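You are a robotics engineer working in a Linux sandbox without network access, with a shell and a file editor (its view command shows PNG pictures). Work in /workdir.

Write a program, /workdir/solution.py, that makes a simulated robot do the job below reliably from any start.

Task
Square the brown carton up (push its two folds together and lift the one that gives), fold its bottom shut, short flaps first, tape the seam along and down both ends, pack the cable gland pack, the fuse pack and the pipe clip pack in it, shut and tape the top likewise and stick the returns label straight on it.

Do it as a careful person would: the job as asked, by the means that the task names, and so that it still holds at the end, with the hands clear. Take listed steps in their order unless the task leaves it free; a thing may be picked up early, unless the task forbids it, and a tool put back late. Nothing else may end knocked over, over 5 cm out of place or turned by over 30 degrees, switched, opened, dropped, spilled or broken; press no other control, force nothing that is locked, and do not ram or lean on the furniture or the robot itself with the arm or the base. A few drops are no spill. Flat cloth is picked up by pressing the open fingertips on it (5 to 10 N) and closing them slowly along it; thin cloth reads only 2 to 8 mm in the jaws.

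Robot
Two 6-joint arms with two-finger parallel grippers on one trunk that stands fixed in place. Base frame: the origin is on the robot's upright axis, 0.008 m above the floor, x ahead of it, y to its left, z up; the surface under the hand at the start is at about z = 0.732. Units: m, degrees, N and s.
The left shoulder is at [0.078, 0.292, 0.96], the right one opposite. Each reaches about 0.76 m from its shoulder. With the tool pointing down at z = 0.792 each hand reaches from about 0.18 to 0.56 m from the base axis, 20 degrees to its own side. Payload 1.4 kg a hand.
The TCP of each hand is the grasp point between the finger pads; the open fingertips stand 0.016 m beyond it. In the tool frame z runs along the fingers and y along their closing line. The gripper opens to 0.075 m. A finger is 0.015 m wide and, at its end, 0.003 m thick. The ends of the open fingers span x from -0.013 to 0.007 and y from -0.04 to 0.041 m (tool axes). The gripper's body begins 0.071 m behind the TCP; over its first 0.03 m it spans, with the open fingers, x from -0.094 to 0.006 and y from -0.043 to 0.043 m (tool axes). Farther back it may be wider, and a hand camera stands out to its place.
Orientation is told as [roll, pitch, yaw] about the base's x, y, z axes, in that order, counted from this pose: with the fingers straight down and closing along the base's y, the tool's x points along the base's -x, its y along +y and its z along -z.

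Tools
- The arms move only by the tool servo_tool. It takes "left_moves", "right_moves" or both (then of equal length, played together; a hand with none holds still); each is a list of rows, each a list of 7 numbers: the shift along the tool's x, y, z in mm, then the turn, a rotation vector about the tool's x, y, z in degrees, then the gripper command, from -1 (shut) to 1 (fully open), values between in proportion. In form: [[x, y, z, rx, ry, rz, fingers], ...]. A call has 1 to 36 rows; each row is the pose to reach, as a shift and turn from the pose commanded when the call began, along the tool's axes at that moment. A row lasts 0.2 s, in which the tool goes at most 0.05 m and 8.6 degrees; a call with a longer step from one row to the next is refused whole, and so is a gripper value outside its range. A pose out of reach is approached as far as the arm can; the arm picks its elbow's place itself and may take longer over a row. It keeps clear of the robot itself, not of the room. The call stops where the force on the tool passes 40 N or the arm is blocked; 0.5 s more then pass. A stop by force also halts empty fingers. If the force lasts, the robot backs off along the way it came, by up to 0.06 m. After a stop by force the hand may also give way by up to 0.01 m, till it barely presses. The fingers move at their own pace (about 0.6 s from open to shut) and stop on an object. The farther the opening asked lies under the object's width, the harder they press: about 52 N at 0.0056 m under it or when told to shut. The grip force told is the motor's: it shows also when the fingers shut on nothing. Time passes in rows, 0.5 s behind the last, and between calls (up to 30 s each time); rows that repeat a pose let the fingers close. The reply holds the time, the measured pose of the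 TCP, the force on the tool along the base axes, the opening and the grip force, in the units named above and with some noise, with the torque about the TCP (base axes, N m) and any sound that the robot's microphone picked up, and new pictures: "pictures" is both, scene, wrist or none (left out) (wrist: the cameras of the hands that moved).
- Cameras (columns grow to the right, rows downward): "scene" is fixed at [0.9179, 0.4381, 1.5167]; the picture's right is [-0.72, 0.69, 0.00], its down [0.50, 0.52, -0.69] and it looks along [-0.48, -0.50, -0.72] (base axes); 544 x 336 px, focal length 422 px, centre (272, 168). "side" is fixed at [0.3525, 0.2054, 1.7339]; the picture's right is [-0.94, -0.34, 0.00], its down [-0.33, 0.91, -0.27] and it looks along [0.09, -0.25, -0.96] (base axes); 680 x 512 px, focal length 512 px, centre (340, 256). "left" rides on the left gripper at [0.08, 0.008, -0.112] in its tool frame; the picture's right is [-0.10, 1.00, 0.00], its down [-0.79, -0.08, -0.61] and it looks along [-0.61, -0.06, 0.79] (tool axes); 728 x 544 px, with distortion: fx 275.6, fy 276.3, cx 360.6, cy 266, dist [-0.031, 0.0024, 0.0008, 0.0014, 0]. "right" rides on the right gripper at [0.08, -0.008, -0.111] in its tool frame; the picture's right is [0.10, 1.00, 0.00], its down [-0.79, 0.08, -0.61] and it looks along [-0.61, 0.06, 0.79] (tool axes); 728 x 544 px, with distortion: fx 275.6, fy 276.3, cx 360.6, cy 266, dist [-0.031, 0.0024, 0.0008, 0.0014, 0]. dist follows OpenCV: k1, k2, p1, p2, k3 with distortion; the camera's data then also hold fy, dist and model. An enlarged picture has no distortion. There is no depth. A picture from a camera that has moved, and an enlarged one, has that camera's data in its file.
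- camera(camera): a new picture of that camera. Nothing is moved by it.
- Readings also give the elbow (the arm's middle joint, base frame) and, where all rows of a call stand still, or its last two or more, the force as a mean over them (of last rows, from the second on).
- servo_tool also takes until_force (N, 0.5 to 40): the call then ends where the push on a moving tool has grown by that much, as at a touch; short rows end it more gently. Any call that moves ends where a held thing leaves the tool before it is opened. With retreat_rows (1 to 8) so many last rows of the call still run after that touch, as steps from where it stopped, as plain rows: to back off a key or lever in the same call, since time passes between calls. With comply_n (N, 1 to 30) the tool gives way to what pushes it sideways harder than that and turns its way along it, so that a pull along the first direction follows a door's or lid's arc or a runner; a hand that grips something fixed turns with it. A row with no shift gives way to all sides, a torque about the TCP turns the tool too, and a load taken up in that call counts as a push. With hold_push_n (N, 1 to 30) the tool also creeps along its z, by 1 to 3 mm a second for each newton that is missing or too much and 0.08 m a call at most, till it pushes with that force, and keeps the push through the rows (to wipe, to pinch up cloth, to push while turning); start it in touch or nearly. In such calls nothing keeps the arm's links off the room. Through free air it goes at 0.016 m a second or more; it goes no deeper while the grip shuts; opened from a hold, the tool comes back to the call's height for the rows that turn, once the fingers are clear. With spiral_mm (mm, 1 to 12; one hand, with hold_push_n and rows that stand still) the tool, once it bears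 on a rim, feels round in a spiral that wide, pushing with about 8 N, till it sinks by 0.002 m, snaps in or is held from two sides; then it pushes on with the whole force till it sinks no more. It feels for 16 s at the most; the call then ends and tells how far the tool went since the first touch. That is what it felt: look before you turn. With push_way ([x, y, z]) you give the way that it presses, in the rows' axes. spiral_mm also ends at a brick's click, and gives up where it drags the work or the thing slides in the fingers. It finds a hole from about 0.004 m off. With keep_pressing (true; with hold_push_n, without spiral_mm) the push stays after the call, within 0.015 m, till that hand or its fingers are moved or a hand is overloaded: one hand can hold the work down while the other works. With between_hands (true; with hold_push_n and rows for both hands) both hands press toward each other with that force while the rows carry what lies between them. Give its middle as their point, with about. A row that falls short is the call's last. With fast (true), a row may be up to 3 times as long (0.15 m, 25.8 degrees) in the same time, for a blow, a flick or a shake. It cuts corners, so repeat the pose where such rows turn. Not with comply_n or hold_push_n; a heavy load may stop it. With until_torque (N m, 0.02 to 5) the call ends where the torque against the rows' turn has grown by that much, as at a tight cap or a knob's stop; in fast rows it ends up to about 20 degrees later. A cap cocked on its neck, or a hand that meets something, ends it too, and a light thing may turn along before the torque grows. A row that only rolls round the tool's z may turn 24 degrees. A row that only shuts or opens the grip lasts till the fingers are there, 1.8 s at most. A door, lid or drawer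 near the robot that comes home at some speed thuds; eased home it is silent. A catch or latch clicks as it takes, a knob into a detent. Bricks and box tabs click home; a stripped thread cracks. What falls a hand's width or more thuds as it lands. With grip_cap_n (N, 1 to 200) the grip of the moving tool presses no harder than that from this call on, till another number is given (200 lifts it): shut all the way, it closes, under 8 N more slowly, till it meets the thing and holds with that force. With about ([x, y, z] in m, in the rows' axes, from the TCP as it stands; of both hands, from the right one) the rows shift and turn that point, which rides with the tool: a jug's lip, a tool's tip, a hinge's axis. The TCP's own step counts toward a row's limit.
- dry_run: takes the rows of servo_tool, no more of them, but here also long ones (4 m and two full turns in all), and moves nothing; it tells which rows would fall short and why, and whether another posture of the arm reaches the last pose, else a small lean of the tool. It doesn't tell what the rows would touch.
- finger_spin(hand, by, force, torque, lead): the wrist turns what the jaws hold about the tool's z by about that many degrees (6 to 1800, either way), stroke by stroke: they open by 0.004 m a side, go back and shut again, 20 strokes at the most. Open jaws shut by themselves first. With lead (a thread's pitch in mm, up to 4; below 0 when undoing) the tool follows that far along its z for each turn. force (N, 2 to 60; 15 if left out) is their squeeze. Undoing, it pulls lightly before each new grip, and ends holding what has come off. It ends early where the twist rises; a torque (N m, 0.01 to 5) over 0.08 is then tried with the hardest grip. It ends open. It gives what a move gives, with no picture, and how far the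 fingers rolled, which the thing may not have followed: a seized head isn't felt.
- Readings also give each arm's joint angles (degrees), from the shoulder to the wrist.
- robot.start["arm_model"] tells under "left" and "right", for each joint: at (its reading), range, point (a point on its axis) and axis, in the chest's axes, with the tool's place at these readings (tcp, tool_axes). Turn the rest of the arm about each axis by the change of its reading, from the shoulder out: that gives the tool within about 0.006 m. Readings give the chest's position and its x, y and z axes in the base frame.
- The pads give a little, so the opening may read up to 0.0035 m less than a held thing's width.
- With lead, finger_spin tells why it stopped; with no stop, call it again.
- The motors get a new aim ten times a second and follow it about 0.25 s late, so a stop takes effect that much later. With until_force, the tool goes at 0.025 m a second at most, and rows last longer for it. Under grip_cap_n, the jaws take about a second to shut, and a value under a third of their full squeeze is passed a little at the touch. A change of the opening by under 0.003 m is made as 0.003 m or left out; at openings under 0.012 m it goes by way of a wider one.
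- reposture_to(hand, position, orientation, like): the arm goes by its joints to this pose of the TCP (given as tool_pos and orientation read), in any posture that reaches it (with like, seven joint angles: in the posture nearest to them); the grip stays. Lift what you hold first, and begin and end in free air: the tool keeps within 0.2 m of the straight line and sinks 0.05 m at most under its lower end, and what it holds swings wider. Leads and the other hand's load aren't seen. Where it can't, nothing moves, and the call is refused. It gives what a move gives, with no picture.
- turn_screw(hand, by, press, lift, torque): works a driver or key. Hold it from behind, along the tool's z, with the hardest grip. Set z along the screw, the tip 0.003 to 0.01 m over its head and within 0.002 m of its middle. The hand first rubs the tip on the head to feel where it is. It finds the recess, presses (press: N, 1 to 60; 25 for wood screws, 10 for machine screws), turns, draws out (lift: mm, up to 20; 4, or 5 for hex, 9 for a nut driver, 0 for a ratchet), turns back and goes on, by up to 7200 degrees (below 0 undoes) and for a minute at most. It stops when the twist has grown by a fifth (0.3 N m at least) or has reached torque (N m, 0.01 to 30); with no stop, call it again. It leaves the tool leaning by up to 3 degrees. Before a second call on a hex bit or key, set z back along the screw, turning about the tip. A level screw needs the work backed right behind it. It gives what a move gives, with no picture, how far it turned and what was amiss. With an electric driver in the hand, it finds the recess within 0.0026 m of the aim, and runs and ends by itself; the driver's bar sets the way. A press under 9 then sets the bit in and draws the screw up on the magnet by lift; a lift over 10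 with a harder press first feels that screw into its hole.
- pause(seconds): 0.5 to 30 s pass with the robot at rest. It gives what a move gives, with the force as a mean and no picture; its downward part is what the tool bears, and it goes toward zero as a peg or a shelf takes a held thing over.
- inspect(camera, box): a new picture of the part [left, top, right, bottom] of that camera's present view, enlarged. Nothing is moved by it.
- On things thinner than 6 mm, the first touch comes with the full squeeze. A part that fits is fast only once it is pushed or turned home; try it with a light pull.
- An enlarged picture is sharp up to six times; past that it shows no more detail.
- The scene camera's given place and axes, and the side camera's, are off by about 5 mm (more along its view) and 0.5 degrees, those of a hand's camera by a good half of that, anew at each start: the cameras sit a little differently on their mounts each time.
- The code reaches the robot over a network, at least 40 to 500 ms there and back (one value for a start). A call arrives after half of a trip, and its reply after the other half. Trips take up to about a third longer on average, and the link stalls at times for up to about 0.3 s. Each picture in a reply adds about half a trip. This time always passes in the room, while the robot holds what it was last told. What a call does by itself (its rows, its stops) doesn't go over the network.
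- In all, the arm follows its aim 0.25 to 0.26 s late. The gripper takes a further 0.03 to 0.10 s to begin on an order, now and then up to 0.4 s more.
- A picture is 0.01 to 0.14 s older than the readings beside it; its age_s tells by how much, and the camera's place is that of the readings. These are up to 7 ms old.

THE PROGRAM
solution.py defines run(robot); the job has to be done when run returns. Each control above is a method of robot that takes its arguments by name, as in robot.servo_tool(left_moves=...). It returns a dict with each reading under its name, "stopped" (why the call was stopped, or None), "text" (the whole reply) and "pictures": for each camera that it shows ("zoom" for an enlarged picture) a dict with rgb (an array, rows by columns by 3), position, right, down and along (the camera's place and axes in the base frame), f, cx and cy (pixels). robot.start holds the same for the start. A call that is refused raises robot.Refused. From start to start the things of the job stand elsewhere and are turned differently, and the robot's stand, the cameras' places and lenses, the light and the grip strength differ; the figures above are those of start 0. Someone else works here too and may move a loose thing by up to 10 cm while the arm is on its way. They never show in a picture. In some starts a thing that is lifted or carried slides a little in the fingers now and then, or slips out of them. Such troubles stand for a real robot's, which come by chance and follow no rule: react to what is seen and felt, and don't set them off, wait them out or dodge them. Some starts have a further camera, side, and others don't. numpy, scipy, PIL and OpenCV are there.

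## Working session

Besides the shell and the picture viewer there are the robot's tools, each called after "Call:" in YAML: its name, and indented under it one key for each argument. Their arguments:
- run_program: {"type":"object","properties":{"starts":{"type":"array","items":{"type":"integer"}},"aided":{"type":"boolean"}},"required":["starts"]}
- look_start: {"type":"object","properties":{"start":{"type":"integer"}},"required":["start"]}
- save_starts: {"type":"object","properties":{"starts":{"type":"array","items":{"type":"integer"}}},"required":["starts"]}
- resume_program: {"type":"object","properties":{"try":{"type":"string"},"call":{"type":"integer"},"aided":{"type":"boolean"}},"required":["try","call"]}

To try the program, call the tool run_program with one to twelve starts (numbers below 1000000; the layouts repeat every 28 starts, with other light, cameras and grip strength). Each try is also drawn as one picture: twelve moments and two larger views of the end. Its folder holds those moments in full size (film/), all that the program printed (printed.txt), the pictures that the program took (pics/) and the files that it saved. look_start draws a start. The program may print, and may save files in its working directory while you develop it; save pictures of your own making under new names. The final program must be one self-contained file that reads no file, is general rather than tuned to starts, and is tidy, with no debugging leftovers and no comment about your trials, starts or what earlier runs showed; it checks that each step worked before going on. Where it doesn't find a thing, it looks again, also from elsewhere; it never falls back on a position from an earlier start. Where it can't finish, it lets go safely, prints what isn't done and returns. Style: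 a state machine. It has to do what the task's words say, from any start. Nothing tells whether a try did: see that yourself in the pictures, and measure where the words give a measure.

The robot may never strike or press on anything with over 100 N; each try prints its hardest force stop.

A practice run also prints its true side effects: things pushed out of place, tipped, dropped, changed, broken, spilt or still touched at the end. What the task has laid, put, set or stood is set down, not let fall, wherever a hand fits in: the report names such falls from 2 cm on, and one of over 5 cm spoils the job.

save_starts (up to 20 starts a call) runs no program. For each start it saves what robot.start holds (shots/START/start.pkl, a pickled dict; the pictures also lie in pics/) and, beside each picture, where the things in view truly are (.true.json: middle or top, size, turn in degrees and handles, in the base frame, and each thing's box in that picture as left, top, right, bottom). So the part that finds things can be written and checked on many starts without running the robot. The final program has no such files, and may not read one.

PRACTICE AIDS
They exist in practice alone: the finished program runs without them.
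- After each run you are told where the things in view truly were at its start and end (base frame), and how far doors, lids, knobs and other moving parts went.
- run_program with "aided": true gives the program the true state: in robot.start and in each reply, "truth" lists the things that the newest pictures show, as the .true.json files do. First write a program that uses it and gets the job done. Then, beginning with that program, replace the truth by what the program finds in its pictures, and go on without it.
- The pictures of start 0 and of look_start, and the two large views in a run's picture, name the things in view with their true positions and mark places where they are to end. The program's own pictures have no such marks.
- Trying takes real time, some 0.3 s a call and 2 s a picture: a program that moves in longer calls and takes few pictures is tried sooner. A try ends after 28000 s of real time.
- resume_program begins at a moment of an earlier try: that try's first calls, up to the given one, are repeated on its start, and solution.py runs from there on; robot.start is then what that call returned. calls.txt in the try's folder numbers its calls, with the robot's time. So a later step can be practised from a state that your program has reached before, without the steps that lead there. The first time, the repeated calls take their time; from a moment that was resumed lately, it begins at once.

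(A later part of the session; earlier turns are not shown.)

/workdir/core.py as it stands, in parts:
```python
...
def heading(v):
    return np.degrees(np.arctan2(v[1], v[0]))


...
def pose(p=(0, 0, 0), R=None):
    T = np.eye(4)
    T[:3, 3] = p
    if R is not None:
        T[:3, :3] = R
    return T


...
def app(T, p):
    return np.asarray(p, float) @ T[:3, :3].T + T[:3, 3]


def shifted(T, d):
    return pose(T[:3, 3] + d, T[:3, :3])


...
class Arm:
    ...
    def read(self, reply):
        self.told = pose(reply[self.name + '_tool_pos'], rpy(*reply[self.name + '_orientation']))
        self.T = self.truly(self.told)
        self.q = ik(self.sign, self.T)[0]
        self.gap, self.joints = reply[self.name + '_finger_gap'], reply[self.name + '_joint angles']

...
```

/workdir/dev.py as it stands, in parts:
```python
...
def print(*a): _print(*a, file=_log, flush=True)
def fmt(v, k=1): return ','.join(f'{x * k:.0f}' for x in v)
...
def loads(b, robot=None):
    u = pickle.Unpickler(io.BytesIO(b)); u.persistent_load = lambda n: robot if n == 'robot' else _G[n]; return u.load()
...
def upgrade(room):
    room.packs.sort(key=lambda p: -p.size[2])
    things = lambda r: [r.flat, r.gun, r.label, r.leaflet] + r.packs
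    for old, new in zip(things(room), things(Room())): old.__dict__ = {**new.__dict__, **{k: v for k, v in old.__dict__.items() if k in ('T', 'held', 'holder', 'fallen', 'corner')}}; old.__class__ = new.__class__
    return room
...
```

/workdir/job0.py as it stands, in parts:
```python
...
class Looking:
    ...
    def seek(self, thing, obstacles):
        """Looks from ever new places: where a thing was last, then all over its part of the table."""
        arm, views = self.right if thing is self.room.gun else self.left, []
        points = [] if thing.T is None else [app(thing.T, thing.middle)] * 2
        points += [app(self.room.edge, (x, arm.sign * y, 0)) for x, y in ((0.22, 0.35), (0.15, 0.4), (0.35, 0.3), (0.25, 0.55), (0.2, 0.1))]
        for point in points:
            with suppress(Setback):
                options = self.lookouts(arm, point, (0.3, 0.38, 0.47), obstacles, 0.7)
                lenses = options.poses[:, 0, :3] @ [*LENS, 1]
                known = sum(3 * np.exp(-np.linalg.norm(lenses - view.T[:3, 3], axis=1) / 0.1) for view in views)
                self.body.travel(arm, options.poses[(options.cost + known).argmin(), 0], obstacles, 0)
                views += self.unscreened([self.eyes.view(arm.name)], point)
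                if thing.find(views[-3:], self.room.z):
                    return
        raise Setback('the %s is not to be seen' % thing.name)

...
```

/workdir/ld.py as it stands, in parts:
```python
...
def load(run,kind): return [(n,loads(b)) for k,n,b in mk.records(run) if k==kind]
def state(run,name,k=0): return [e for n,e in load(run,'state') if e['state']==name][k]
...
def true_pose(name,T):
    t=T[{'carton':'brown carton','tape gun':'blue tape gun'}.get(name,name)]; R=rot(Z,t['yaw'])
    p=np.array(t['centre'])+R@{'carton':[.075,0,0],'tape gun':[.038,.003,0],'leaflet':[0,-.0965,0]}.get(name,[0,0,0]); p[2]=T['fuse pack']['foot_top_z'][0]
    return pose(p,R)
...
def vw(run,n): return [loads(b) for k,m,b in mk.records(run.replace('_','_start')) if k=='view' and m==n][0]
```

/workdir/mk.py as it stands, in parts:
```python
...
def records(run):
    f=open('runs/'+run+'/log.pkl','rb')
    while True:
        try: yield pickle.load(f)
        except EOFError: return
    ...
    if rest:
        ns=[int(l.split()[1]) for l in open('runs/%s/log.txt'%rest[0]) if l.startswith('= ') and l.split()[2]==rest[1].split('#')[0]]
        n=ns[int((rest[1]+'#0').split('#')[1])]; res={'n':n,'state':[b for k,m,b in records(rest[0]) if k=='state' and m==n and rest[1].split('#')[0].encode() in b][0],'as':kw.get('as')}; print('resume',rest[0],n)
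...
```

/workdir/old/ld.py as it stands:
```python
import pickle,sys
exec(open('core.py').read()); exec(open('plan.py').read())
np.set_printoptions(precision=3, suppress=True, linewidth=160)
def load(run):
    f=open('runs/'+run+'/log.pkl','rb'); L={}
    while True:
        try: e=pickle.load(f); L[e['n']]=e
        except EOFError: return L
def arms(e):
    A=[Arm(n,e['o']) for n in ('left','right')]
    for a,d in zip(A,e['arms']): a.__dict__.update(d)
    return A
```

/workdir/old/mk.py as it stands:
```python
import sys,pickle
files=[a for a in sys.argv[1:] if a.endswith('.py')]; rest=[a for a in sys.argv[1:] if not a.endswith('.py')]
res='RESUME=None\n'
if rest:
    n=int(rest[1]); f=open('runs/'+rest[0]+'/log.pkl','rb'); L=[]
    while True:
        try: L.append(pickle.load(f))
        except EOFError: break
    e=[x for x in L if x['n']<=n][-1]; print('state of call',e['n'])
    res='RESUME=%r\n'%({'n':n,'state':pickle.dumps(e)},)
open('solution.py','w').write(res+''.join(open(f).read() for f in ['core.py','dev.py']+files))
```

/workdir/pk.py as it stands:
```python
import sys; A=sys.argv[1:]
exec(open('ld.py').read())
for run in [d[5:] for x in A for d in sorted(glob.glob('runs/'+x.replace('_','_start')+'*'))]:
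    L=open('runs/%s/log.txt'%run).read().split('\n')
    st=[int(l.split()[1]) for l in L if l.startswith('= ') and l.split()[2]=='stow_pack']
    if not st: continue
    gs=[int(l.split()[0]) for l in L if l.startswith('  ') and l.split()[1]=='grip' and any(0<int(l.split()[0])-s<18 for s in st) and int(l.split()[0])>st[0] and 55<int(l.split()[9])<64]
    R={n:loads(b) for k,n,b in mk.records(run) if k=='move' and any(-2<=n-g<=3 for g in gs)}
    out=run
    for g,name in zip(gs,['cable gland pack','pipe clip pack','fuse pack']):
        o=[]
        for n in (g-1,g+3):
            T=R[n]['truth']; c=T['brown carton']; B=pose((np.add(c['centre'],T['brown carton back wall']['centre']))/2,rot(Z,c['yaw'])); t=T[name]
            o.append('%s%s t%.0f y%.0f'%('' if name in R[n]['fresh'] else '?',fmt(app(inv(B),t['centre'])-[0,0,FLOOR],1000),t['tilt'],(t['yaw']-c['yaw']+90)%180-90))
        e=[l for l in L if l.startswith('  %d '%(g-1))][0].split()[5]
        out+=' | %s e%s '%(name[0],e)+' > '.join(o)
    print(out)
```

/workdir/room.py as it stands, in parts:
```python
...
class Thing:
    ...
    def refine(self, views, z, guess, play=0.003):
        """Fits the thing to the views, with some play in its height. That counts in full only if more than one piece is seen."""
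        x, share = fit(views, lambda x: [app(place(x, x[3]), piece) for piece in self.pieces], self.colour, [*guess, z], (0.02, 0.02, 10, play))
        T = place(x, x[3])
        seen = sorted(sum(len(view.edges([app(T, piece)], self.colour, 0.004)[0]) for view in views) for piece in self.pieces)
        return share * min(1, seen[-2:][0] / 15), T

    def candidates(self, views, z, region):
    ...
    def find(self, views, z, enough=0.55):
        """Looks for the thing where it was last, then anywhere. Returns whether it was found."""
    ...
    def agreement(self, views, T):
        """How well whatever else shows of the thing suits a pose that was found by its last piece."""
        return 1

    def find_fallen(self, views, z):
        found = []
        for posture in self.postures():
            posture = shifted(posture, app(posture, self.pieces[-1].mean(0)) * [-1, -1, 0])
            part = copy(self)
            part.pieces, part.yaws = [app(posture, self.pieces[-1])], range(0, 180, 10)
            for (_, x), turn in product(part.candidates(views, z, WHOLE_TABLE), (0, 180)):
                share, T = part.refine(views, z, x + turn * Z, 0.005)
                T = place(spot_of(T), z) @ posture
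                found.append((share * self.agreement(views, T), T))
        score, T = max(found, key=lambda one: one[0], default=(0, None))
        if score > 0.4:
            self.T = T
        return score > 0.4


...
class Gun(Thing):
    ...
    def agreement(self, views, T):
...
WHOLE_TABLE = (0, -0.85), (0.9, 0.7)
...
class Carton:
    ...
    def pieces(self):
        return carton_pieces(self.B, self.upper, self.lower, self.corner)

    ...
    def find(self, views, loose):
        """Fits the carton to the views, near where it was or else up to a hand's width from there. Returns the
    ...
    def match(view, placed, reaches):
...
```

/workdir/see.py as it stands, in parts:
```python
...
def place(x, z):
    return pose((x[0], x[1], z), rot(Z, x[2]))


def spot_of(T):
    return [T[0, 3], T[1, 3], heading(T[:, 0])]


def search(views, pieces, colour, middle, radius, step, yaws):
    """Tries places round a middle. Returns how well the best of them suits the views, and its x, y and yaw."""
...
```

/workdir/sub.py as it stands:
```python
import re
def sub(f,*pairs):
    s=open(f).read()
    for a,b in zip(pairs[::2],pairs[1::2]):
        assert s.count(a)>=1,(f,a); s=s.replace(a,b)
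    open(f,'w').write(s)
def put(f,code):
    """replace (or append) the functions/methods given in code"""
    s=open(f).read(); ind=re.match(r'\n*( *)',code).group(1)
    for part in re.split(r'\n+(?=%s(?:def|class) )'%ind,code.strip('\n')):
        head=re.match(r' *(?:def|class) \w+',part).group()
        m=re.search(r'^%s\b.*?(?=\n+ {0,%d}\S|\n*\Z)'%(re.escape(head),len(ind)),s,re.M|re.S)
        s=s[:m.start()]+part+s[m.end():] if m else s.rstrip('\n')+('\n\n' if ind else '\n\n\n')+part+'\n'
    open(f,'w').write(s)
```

View /workdir/v/m.png

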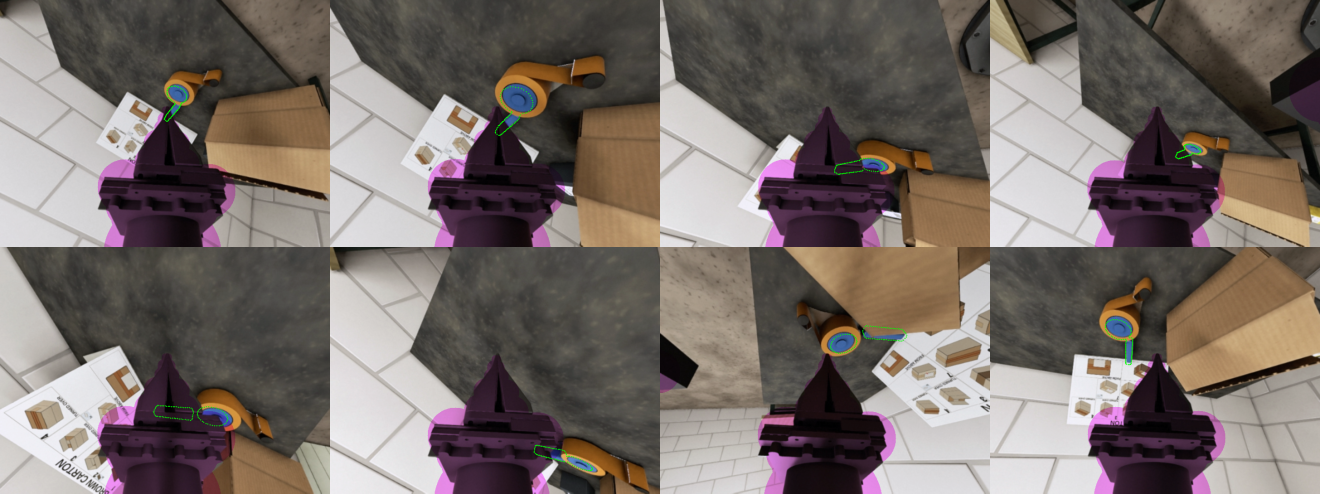

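```bash
cd /workdir && python3 - <<'E'
from sub import *
sub('room.py','''            part = copy(self)
            part.pieces, part.yaws = [app(posture, self.pieces[-1])], range(0, 180, 10)
''','''            part, pieces = copy(self), self.pieces if posture[2, 2] > 0.5 else self.pieces[-1:]
            part.pieces, part.yaws = [app(posture, piece) for piece in pieces], range(0, 180 * len(pieces), 10)
''','''suits a pose that was found by its last piece."""''','''suits a pose. Unless it lies as it did, it is found by its last piece alone."""''')
sub('job0.py','thing.find(views[-3:], self.room.z)','thing.find(views if thing.fallen else views[-3:], self.room.z)')
E
cat > /tmp/h.py <<'E'
exec(open('ld.py').read())
import re
for run in ['136_start83','133_start78','131_start78']+[r[5:] for r in glob.glob('runs/12[69]_*')+glob.glob('runs/130_*')]:
    L=[l.split() for l in open('runs/%s/log.txt'%run) if re.match(r'~ \d+ tape gun',l) and re.search(r'\) \S+,\S+,\S+ \d+$',l)]
    V={n:b for k,n,b in mk.records(run) if k=='view'}; job=load(run,'state')[0][1]['job']; upgrade(job.room); gun=job.room.gun; gun.fallen=True
    for i,l in enumerate(L):
        if l[5]=='1' and i+2<len(L):
            vs=[loads(V[int(m[1])])['view'] for m in L[i:i+3]]; t=loads(V[int(L[i+2][1])])['truth']['blue tape gun']
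            r=gun.find(vs,job.room.z); print(run,l[1],r,fmt(app(gun.T,gun.middle)-t['centre'],1000),round(heading(gun.T[:,0])),t['yaw'],fmt(gun.T[2,:3],100),t['tilt'])
E
python3 /tmp/h.py
```

```text
136_start83 292 False -168,-122,-2 49 175.0 0,0,100 0
136_start83 309 True 183,-21,-13 -5 175.0 0,0,-100 0
133_start78 342 True -2,0,5 145 148.0 -78,-63,0 90
133_start78 355 True 0,-3,5 138 135.0 -78,-63,0 90
133_start78 365 True -3,1,2 -178 -177.0 0,0,100 0
131_start78 265 True 4,-3,1 131 130.0 37,-93,0 90
131_start78 278 True -0,-2,2 113 114.0 0,0,100 0
131_start78 288 True -3,1,2 115 116.0 0,0,100 0
131_start78 298 True -5,1,2 116 117.0 0,0,100 0
131_start78 338 True 3,2,-8 167 168.0 0,0,-100 176
131_start78 348 False 156,-84,-9 167 169.0 0,0,-100 180
131_start78 359 True -0,-2,-9 170 169.0 0,0,-100 180
131_start78 368 False -0,-2,-9 170 169.0 0,0,-100 180
129_start78 236 True -2,1,2 161 161.0 0,0,100 0
129_start78 246 True -4,1,2 -143 -143.0 0,0,100 0
129_start78 291 True -4,2,2 97 98.0 0,0,100 0
129_start78 301 True -4,2,2 120 120.0 0,0,100 0
129_start78 348 True 17,-11,-8 149 149.0 0,0,-100 174
129_start78 362 True -2,-0,-8 148 149.0 0,0,-100 176
129_start78 364 True -2,1,-8 148 149.0 0,0,-100 176
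129_start78 376 True -3,2,-8 148 149.0 0,0,-100 176
129_start78 378 True -3,2,-8 148 149.0 0,0,-100 176
129_start78 392 False -36,18,-8 148 150.0 0,0,-100 176
129_start78 394 True -6,-1,-8 151 150.0 0,0,-100 176
129_start78 410 False -18,4,-8 151 153.0 0,0,-100 176
129_start78 412 True -2,2,-8 151 153.0 0,0,-100 176
129_start78 428 True -1,1,-8 151 153.0 0,0,-100 176
129_start78 430 True -0,2,-8 151 153.0 0,0,-100 176
129_start78 445 True 4,-5,-8 152 153.0 0,0,-100 176
129_start78 463 True -0,-4,-9 151 151.0 0,0,-100 180
129_start78 476 True -2,-5,-8 153 153.0 0,0,-100 176
129_start78 478 True -2,-2,-8 153 153.0 0,0,-100 176
129_start78 494 True -6,-2,-8 155 154.0 0,0,-100 176
129_start78 496 True -8,-4,-8 157 154.0 0,0,-100 176
129_start78 512 False -43,13,-8 157 156.0 0,0,-100 176
129_start78 514 True -4,1,-8 154 156.0 0,0,-100 176
129_start78 531 True -2,-1,-8 155 156.0 0,0,-100 176
126_start78 239 True 4,-8,-8 -157 -160.0 0,0,-100 176
126_start78 269 True -5,5,1 163 164.0 37,-93,0 90
126_start78 271 True -0,1,1 164 164.0 37,-93,0 90
126_start78 277 True -2,-2,1 163 164.0 37,-93,0 90
126_start78 287 True 1,-2,1 148 149.0 37,-93,0 90
126_start78 297 True 0,1,2 136 136.0 0,0,100 0
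130_start78 418 True -1,-1,1 134 134.0 37,-93,0 90
130_start78 429 True -4,-2,2 112 113.0 0,0,100 0
130_start78 439 True -6,1,2 116 117.0 0,0,100 0
130_start78 479 False -167,-86,-23 116 113.0 0,0,100 66
130_start78 494 False -180,-90,-23 116 116.0 0,0,100 62
130_start78 508 False -200,-100,-22 116 121.0 0,0,100 56
130_start78 526 True -1,1,2 148 148.0 0,0,100 0
130_start78 536 True -2,1,2 171 172.0 0,0,100 0
130_start78 546 True -2,1,2 172 172.0 0,0,100 0
130_start78 590 True 3,-2,1 128 127.0 37,-93,0 90
130_start78 601 True -2,-2,2 106 107.0 0,0,100 0
130_start78 611 True -6,2,2 116 116.0 0,0,100 0
130_start78 621 True -5,2,2 124 125.0 0,0,100 0
```

```bash
cd /workdir && sed -n '/^def patches/,/^class Eyes/p' see.py | head -70; cat > /tmp/h2.py <<'E'
exec(open('ld.py').read())
job=state('136_start83','take_gun')['job']; upgrade(job.room); gun=job.room.gun; z=job.room.z
for ns in ((292,294,296),(309,311,313)):
    views=[vw('136_83',n)['view'] for n in ns]
    print('true',gun.refine(views,z,spot_of(gun.T),0.005)[0],gun.agreement(views,gun.T),spot_of(gun.T))
    posture = pose(gun.pieces[-1].mean(0) * [-1, -1, 0]); part=copy(gun); part.pieces=[app(posture,p) for p in gun.pieces]; part.yaws=range(0,360,10)
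    for s,x in part.candidates(views,z,WHOLE_TABLE): print(s,spot_of(place(x,z)@posture))
E
python3 /tmp/h2.py
```

```text
def patches(views, colour, low, high, z, size, count=3):
    """The places at a height where most views show a patch of a colour and size."""
    spots = grid(np.subtract(low, size), np.add(high, size), 0.01, z)
    amount, seen = np.sum([view.read(colour, spots) for view in views], 0)
    share = amount / np.maximum(seen, 1 + len(views) / 6)
    share = cv2.GaussianBlur(share, (0, 0), 25 * size) - cv2.GaussianBlur(share, (0, 0), 70 * size)
    share[((spots[..., :2] < low) | (spots[..., :2] > high)).any(-1)] = -1
    found, top = [], share.max()
    while len(found) < count and share.max() > max(0.01, 0.5 * top):
        found.append(spots.reshape(-1, 3)[share.argmax()])
        share[np.linalg.norm(spots - found[-1], axis=-1) < 0.8 * size] = -1
    return found


class Eyes:
true 0.8794326241134752 0.78436655 [np.float64(0.5373172639131345), np.float64(-0.36841668564198554), np.float64(174.58269758457183)]
0.4156380776436098 [np.float64(0.5180219173619764), np.float64(-0.3707476195150781), np.float64(-140.0)]
true 0.6979166666666666 0.90680355 [np.float64(0.5373172639131345), np.float64(-0.36841668564198554), np.float64(174.58269758457183)]
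0.3813445952630812 [np.float64(0.5292523804849211), np.float64(-0.3681784762457398), np.float64(130.0)]
```

```bash
cd /workdir && python3 - <<'E'
from sub import *
sub('room.py','''            posture = shifted(posture, app(posture, self.pieces[-1].mean(0)) * [-1, -1, 0])
            part, pieces = copy(self), self.pieces if posture[2, 2] > 0.5 else self.pieces[-1:]
''','''            part, pieces = copy(self), self.pieces if posture[2, 2] > 0.5 else self.pieces[-1:]
            posture = shifted(posture, app(posture, pieces[0].mean(0)) * [-1, -1, 0])
''')
E
sed -i "s/glob.glob('runs\/12\[69\]_\*')/glob.glob('runs\/126_*')/" /tmp/h.py; python3 /tmp/h.py | awk '{split($4,a,","); if ($3=="False" || a[1]*a[1]+a[2]*a[2]>100 || NR<3) print; else n++} END {print n" others fine"}'
```

```text
136_start83 292 True -4,-3,-2 174 175.0 0,0,100 0
136_start83 309 True 183,-21,-13 -5 175.0 0,0,-100 0
131_start78 348 False 156,-84,-9 167 169.0 0,0,-100 180
131_start78 368 False -0,-2,-9 170 169.0 0,0,-100 180
130_start78 479 False -167,-86,-23 116 113.0 0,0,100 66
130_start78 494 False -180,-90,-23 116 116.0 0,0,100 62
130_start78 508 False -200,-100,-22 116 121.0 0,0,100 56
25 others fine
```

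```bash
cd /workdir && python3 - <<'E'
from sub import *
sub('room.py','found.append((share * self.agreement(views, T), T))','found.append((share * self.agreement(views, T) * (0.7 + 0.3 * len(pieces)), T))')
E
python3 /tmp/h.py | awk '{split($4,a,","); if ($3=="False" || a[1]*a[1]+a[2]*a[2]>100 || NR<3) print; else n++} END {print n" others fine"}'; ./da 0,5,27,55 | cut -c1-300; python3 mk.py
```

```text
136_start83 292 True -4,-3,-2 174 175.0 0,0,100 0
136_start83 309 True 2,-4,-2 174 175.0 0,0,100 0
131_start78 348 False 156,-84,-9 167 169.0 0,0,-100 180
131_start78 368 False -0,-2,-9 170 169.0 0,0,-100 180
130_start78 479 False -167,-86,-23 116 113.0 0,0,100 66
130_start78 494 False -180,-90,-23 116 116.0 0,0,100 62
130_start78 508 False -200,-100,-22 116 121.0 0,0,100 56
25 others fine
0 ;5 ;27 slide1 asidep2;55 asidef2 slide1;
```

```bash
cd /workdir && cat rips; ./rips 134 | cut -c1-200; python3 pk.py 134 | cut -c1-200; cat job5.py step5.py
```

```text
#!/usr/bin/env python3
"""rips RUN_start..: one letter a roll call: R rip, . none"""
import sys,re
import glob
for a in [d[5:].replace('_start','_') for x in sys.argv[1:] for d in sorted(glob.glob('runs/'+x.replace('_','_start')+'*'))]:
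    o=''
    for l in open('runs/%s/log.txt'%a.replace('_','_start')):
        w=l.split()
        if l[0]=='=' and 'tape' in w[2]: o+=' %s%s:'%(w[2][0],w[1])
        elif 'snap' in l: o+='<snap%s>'%w[1]
        elif l[0]=='!' and ('tape' in l): o+='!'
        elif len(w)>1 and w[1]=='roll': o+='R' if w[-1]=='rip' else '.'
        elif w and w[-1]=='rip': o+='(r%s)'%w[0]
    print(a,o)
134_82  s294:..RRR......RRR f312:RRRRRRRRR.......RRR...<snap342> s637:..RRR......R.RR f657:RRRRRRRRR......R.................RR...<snap703>
134_83  s273:!!
134_84  s261:..RRR......RRR f279:RRRRRRRRR.......RRR...<snap309> s572:..RRR......R.RR f591:RRRRRRRRR.......RRR...<snap621>
134_85  s327:..R................RR......R.RR f362:RRRRRRRRR...........R.RR...<snap397> s693:..R................R...........R............................RR f760:R.R.RRRRRRR.......RRR...<snap792>
134_88  s307:..RRR......R.RR f326:RRRRRRRRR.......RRR...<snap356> s652:..RRR......R.RR f672:RRRR.RRRRR......R.................RR...<snap719>
134_89  s260:..RRR......R.RR f279:RRRRRRRRR.......RRR...<snap309> s570:..RRR......R.......R.R f596:RRRRRRRRR.......RRR...<snap626>
134_91 
134_92  s250:..RRR......RRR f268:RRRRRRRRR.......RRR...<snap298> s557:..R................R.......................RRR f607:RRRRRRRRR.......R.RR...<snap638>
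134_93 
134_94  s279:..RRR......R.RR f298:RRRRRRRRR.......RRR...<snap328> s584:..R.................R......R.RR f619:RRRRRRRRR......R.................RR...<snap665>
134_start82 | c e-3,2,-7 39,30,33 t23 y-4 > 42,36,20 t0 y-2 | p e1,-1,3 53,-30,30 t10 y1 > 54,-30,19 t0 y0 | f e-3,3,-6 48,2,54 t8 y0 > 51,2,49 t3 y0
134_start84 | c e-3,1,-6 39,28,31 t22 y-3 > 42,33,20 t0 y-6 | p e-1,2,-5 36,-28,29 t15 y2 > 38,-31,19 t0 y0 | f e-3,1,-4 47,1,53 t8 y0 > 52,0,50 t3 y0
134_start85 | c e-4,-1,-4 52,27,28 t20 y0 > 52,31,20 t0 y-5 | p e-2,-0,-4 47,-31,19 t0 y-1 > 47,-31,19 t0 y-1
134_start88 | c e-5,0,-7 38,28,31 t22 y-2 > 41,34,20 t0 y0 | p e-1,3,-6 40,-28,26 t12 y2 > 41,-32,19 t0 y0 | f e-4,3,-5 46,-1,54 t9 y-1 > 49,-2,49 t3 y-1
134_start89 | c e-4,2,-7 37,29,31 t21 y-2 > 40,34,20 t0 y-1 | p e-2,2,-4 42,-29,29 t14 y2 > 45,-32,19 t0 y0 | f e-3,3,-5 49,4,54 t8 y0 > 53,4,50 t3 y-1
134_start92 | c e-2,-0,-3 39,29,31 t22 y-3 > 42,34,20 t0 y-3 | p e2,-1,1 43,-30,26 t15 y-2 > 43,-32,19 t0 y2 | f e-3,1,-3 49,0,52 t8 y-1 > 53,-0,49 t3 y-1
134_start94 | c e-1,-1,-1 51,29,28 t21 y1 > 48,34,20 t0 y-3 | p e4,2,5 55,-33,31 t10 y1 > 55,-30,19 t0 y1 | f e-1,1,-1 57,1,50 t0 y1 > 57,1,50 t3 y1


class Labelling(Packing):
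    """Sticking the label on the shut top."""

    def take_label(self):
        body, arm, room, label = self.body, self.left, self.room, self.room.label
        if label.held is not None:
            return self.lay_label
        self.rest(self.right, self.obstacles())
        if self.shows_white(self.locate() @ LABEL_PLACE):
            return self.press_label
        held = plan_label(arm, room, self.carton)
        body.travel(arm, label_way(room, self.carton)[0] @ held, self.obstacles(), LABEL_GAP)
        seen = self.aim_at(arm, label)
        if seen is None:
            return self.take_label
        poses = seen @ inv(label.T) @ label_way(room, self.carton) @ held
        body.travel(arm, poses[0], self.obstacles(), LABEL_GAP)
        body.settle(arm)
        body.go(arm, poses[1], speed=0.04)
        body.settle(arm, tries=1)
        body.grip(arm, 0, 20)
        body.go(arm, poses[2], speed=0.04)
        arm.carry(balls=[(*(d * poses[2, 2, :3] + 0.016 * Z), 0.035) for d in (-0.03, -0.07)])
        body.clear(arm)
        if self.shows_white(label.T, [self.eyes.view(arm.name)]):
            arm.carry()
            raise Setback('the label has stayed on its feeder')
        label.held = held
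        return self.lay_label

    def shows_white(self, T, views=None):
        """Whether the label is seen to lie in this pose."""
        points = app(T, grid((-0.03, -0.02), (0.03, 0.05), 0.005, LABEL_HEIGHT))
        white, seen = np.sum([view.read('white', points) for view in views or self.glances(points[6, 6], 0.15)], (0, 2, 3))
        return white > 0.3 * seen

    def lay_label(self):
        body, arm, room = self.body, self.left, self.room
        body.travel(arm, label_way(room, self.carton)[3] @ room.label.held, self.obstacles())
        if self.moved():
            return self.lay_label
        poses = label_way(room, self.carton) @ room.label.held
        body.go(arm, poses[3], speed=0.06)
        body.settle(arm)
        body.go(arm, list(poses[4:]), speed=0.04)
        return self.press_label

    def press_label(self):
        """The right fingertip presses each third of the label on, and holds it while the left hand comes off the glue."""
        body, (left, right), label = self.body, self.body.arms, self.room.label
        spots = plan_press(right, self.carton, self.room.around(), left)
        body.travel(right, spots[0, 0], self.obstacles(), 0)
        for k, (above, on) in enumerate(spots):
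            body.go(right, [above, on, Way(on, -7 * Z)], speed=0.04, rest=3)
            if k == 1 and label.held is not None:
                body.go(right, Way(on, -13 * Z))
                label.held = None
                left.carry()
                body.grip(left, 0.012)
                body.go(left, shifted(left.goal, -0.05 * self.carton.B[:3, 0]), speed=0.025)
                self.withdraw(left)
            body.go(right, [on, above], speed=0.06)
        self.withdraw(right)
        return self.check_label

    def check_label(self):
        T = self.locate() @ LABEL_PLACE
        self.look_at(self.right, self.carton.B[:3, 3], (0.33, 0.38), 0.9)
        share, seen = self.room.label.refine(self.glances(self.carton.B[:3, 3], 0.2), T[2, 3], spot_of(T))
        self.rest(self.right, self.obstacles())
        if share < 0.4:
            raise Setback('the label is not to be seen on the carton')
        if apart(seen, T)[1] < 6:
            self.done.add('stick the label on straight')


# ---------------------------------------------------------------- the label

LABEL_PLACE, LABEL_GAP = pose((0, 0.034, 0.0525 - LABEL_HEIGHT), rot(Z, -90)), 0.028


def plan_label(arm, room, carton):
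    """How the tool pinches the label's free end."""
    ways = [(tilt, side, slant) for tilt in (25, 30, 35, 40) for side in (1, -1) for slant in range(-60, 61, 10)]
    holds = np.array([at([0, -0.044, LABEL_HEIGHT], aim(cos(tilt) * Y - sin(tilt) * Z, x=side * X) @ rot(Y, slant), TIP + 0.003 * X)
                      for tilt, side, slant in ways])
    plan = Options(arm, label_way(room, carton) @ holds, [room.around(room.label) + carton.blocks()] * 9, [LABEL_GAP] * 2 + [0] * 7,
                   np.array([((tilt - 30) / 15) ** 2 + (slant / 40) ** 2 for tilt, _, slant in ways])).best()
    return inv(room.label.T) @ plan.poses[1]


def plan_press(arm, carton, around, other):
    """A fingertip above and on each third of the label."""
    R, off = leaning(-Z, 50)
    points = [(0, y, LABEL_HEIGHT + up) for y in (0.038, 0.005, -0.038) for up in (0.025, 0)]
    poses = at(app(carton.B @ LABEL_PLACE, points), R)
    best = Options(arm, poses[:, :4], [around] * 4, 0, off).best(other.balls(other.q)[None])
    return at(app(carton.B @ LABEL_PLACE, points), best.poses[0, :3, :3]).reshape(3, 2, 4, 4)


def label_way(room, carton):
    """The label's free end is lifted off the feeder, and laid down along an arc, since the rest of it droops."""
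    taking = [room.label.T @ pose(d) for d in ((0, -0.035, 0), (0, 0, 0), (0, -0.03, 0.14))]
    laying = [carton.B @ LABEL_PLACE @ pose((0, 0.1 * (1 - cos(angle)), 0.1 * sin(angle) + up))
              for angle, up in ((45, 0.05), (45, 0), (35, 0), (25, 0), (15, 0), (7, 0))]
    return np.array(taking + laying)
```

View /workdir/runs/134_start89/film.png

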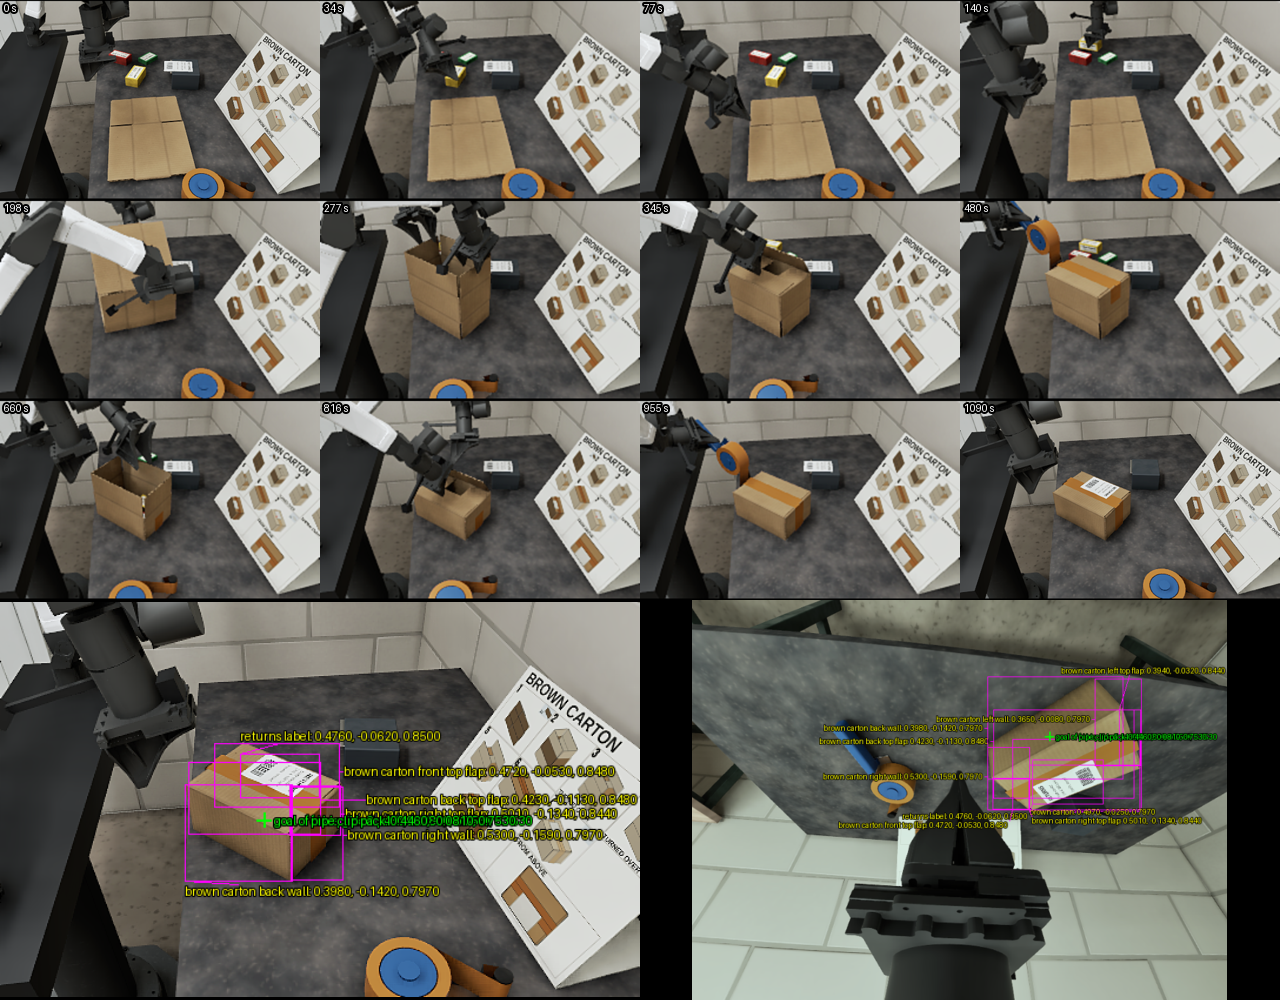

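```bash
cd /workdir; cat ends.py; W=120 ./lg 134_92 557 590 | sed 's/# wall.*@/@/'
```

```text
"""ends.py RUN_start from to ...: best rectified views of left end, top, right end"""
import sys; A=sys.argv[1:]; sys.argv=sys.argv[:1]
exec(open('ld.py').read())
def ends(run,a,b):
    run=run.replace('_','_start'); L=open('runs/%s/log.txt'%run).read()
    c=[m for m in re.finditer(r'~ (\d+) carton (0\.\d+|1\.0) \d+ share \S+ (\S+) y(\S+)',L) if int(m[1])<=b][-1]
    B=pose(np.array(eval(c[3]))/1000,rot(Z,float(c[4]))); V=[loads(bb)['view'] for k,n,bb in mk.records(run) if k=='view' and a<=n<=b]; ims=[]
    for F,w in ((pose((-.114,0,0),rot(Y,-90)),.06),(pose((0,0,.0545)),.12),(pose((.114,0,0),rot(Y,90)),.06)):
        F=B@F; P=app(F,grid((-w,-.06),(w,.06),.001,0))
        def q(v): d=v.T[:3,3]-F[:3,3]; return (unit(d)@F[:3,2])*v.read('light',P)[1].mean()**3*min(v.f[0],900)/np.linalg.norm(d)
        v=max(V,key=q); ims.append(sample(v.rgb,v.project(P)).clip(0,255).astype('u1')[...,::-1]*(q(v)>0))
    return np.hstack(ims)
R=[ends(A[i],int(A[i+1]),int(A[i+2])) for i in range(0,len(A),3)]; R+=[R[0]*0]*(len(R)%2)
cv2.imwrite('v/m.png',np.vstack([np.hstack(R[i:i+2]) for i in range(0,len(R),2)]))
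~ 557 carton 0.9532710280373832 2 share 0.95 439,-93,793 y-44.2 c93 90,90,90,90
= 557 start_tape 975s wall 88 bbf=90 btf=90 fbf=90 ftf=89 lbf=90 ltf=90 rtf=90 @446,-94,790 y-44 t90
  558 travel r 552,-204,797 e -1,1,-2 F 0,-0,0 g 22
~ 559 hold ('1,0,1', '0,0,0', '572,-222,948') ('574,-223,946', 91)
  560 roll l 386,-39,836 e -9,9,-14 F 0,-0,-24 g 45 | r 539,-191,799 e 0,0,-1 F 0,-0,0 g 22
  561 roll l 386,-39,836 e -9,9,-14 F 0,-0,-24 g 45 | r 537,-187,801 e 2,-0,2 F 1,0,-1 g 22
  562 roll l 387,-39,837 e -8,9,-13 F 3,-2,-24 g 45 | r 526,-180,803 e -3,1,2 F -2,4,-2 g 22
  563 roll l 387,-39,837 e -8,9,-13 F 3,-2,-24 g 45 | r 526,-180,816 e -2,1,-3 F -3,3,-0 g 22
  564 roll l 387,-39,838 e -7,9,-12 F 3,-3,-25 g 45 | r 525,-180,818 e -3,0,-2 F -4,4,0 g 22
  565 roll l 385,-39,836 e -9,9,-14 F 0,-0,-24 g 45 | r 535,-183,820 e 7,-2,4 F 0,0,-0 g 22
  566 roll l 385,-39,836 e -9,9,-14 F 0,-0,-25 g 45 | r 530,-183,817 e 2,-3,1 F 1,0,-2 g 22
  567 roll l 387,-39,837 e -7,9,-13 F 3,-3,-25 g 45 | r 526,-180,816 e -2,1,-2 F -3,4,-1 g 22
  568 roll l 385,-39,837 e -9,9,-13 F 1,-0,-25 g 45 | r 533,-183,816 e 5,-2,-0 F 0,0,-1 g 22
  569 roll l 385,-39,837 e -9,9,-13 F 1,-0,-25 g 45 | r 531,-183,816 e 3,-2,0 F -1,-0,2 g 22
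  570 roll l 386,-40,838 e -8,8,-12 F 3,-3,-25 g 45 | r 526,-178,818 e -2,3,-1 F -6,2,3 g 22
  571 roll l 385,-40,836 e -10,8,-14 F 0,-0,-24 g 45 | r 531,-185,818 e 2,-5,1 F 1,1,-1 g 22
  572 roll l 385,-40,836 e -10,8,-14 F 0,-0,-24 g 45 | r 532,-183,817 e 3,-3,1 F 1,0,-2 g 22
  573 roll l 388,-41,839 e -6,7,-11 F 4,-4,-25 g 45 | r 526,-178,818 e -2,3,1 F -5,5,-1 g 22
  574 roll l 384,-40,836 e -10,8,-14 F 0,-0,-24 g 45 | r 532,-184,815 e 3,-4,-1 F 0,0,-0 g 22
  575 roll l 385,-39,836 e -10,9,-14 F 0,-0,-24 g 45 | r 531,-182,817 e 3,-1,1 F -1,-0,2 g 22
  576 roll l 388,-41,840 e -7,7,-10 F 4,-4,-25 g 45 | r 525,-177,816 e -4,3,-1 F -6,4,2 g 22
  577 roll l 385,-40,835 e -10,8,-14 F 0,-0,-24 g 45 | r 530,-184,815 e 2,-4,-2 F 0,1,-1 g 22
  578 roll l 385,-39,835 e -10,9,-14 F 0,-0,-24 g 45 | r 529,-182,814 e 1,-2,-3 F 0,0,-1 g 22
  579 roll l 389,-42,839 e -6,6,-11 F 4,-4,-25 g 45 | r 523,-178,822 e -5,2,1 F -5,5,-0 g 22
  580 roll l 386,-40,836 e -9,8,-14 F 3,-2,-24 g 45 | r 526,-179,834 e -2,1,-2 F -3,3,0 g 22
  581 roll l 386,-40,837 e -8,8,-12 F 3,-3,-25 g 45 | r 526,-178,838 e -2,3,1 F -4,4,0 g 22
  582 roll l 385,-39,836 e -9,9,-13 F 0,-0,-25 g 45 | r 533,-181,839 e 5,-0,5 F 0,0,-1 g 22
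  583 roll l 385,-39,836 e -10,9,-14 F 0,-0,-24 g 45 | r 530,-183,834 e 1,-3,-1 F 0,0,-1 g 22
  584 roll l 386,-40,837 e -8,8,-13 F 3,-3,-24 g 45 | r 527,-180,836 e -2,1,-0 F -4,4,-0 g 22
  585 roll l 385,-40,836 e -10,8,-14 F 1,-0,-25 g 45 | r 532,-183,836 e 4,-2,1 F 1,1,-1 g 22
  586 roll l 385,-39,836 e -9,9,-14 F 1,-0,-25 g 45 | r 532,-182,835 e 3,-1,0 F -1,-0,2 g 22
  587 roll l 387,-40,837 e -8,8,-12 F 3,-3,-25 g 45 | r 527,-178,835 e -2,2,-2 F -5,3,2 g 22
  588 roll l 385,-40,836 e -9,8,-14 F 0,-0,-24 g 45 | r 530,-184,833 e 1,-4,-1 F 0,1,-1 g 22
  589 roll l 385,-39,836 e -9,9,-14 F 0,-0,-24 g 45 | r 532,-181,837 e 4,-0,2 F 0,0,-2 g 22
  590 roll l 388,-42,839 e -6,6,-11 F 4,-4,-25 g 45 | r 527,-169,844 e -1,11,10 F -3,5,-4 g 22
```

```bash
cd /workdir && python3 mk.py && wc -l solution.py && ls
```

```text
2780 solution.py
cal.pkl
cal2.py
cal3.py
chk.py
core.py
da
dev.py
dry.py
drystub.py
e.py
ends.py
g.py
g1.py
g2.py
g3.py
holds.pkl
holds2.pkl
job0.py
job1.py
job2.py
job3.py
job4.py
job5.py
job9.py
last
last.sh
lay.pkl
lay.py
lay2.py
lay_old.pkl
ld.py
lg
log.pkl
log.txt
map1.py
map2.py
maps.py
meas.pkl
mk.py
mont.py
old
p1.py
pics
pk.py
plan.py
rg
rips
rl.py
room.py
runs
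see.py
shots
show.sh
slips.py
sm
solution.py
start0
step1.py
step2.py
step3.py
step4.py
step5.py
sub.py
t.py
t1.py
t2.py
t2b.py
t2c.py
t3.py
top.py
tr.py
v
viz.py
wm.py
works.pkl
x1.py
```

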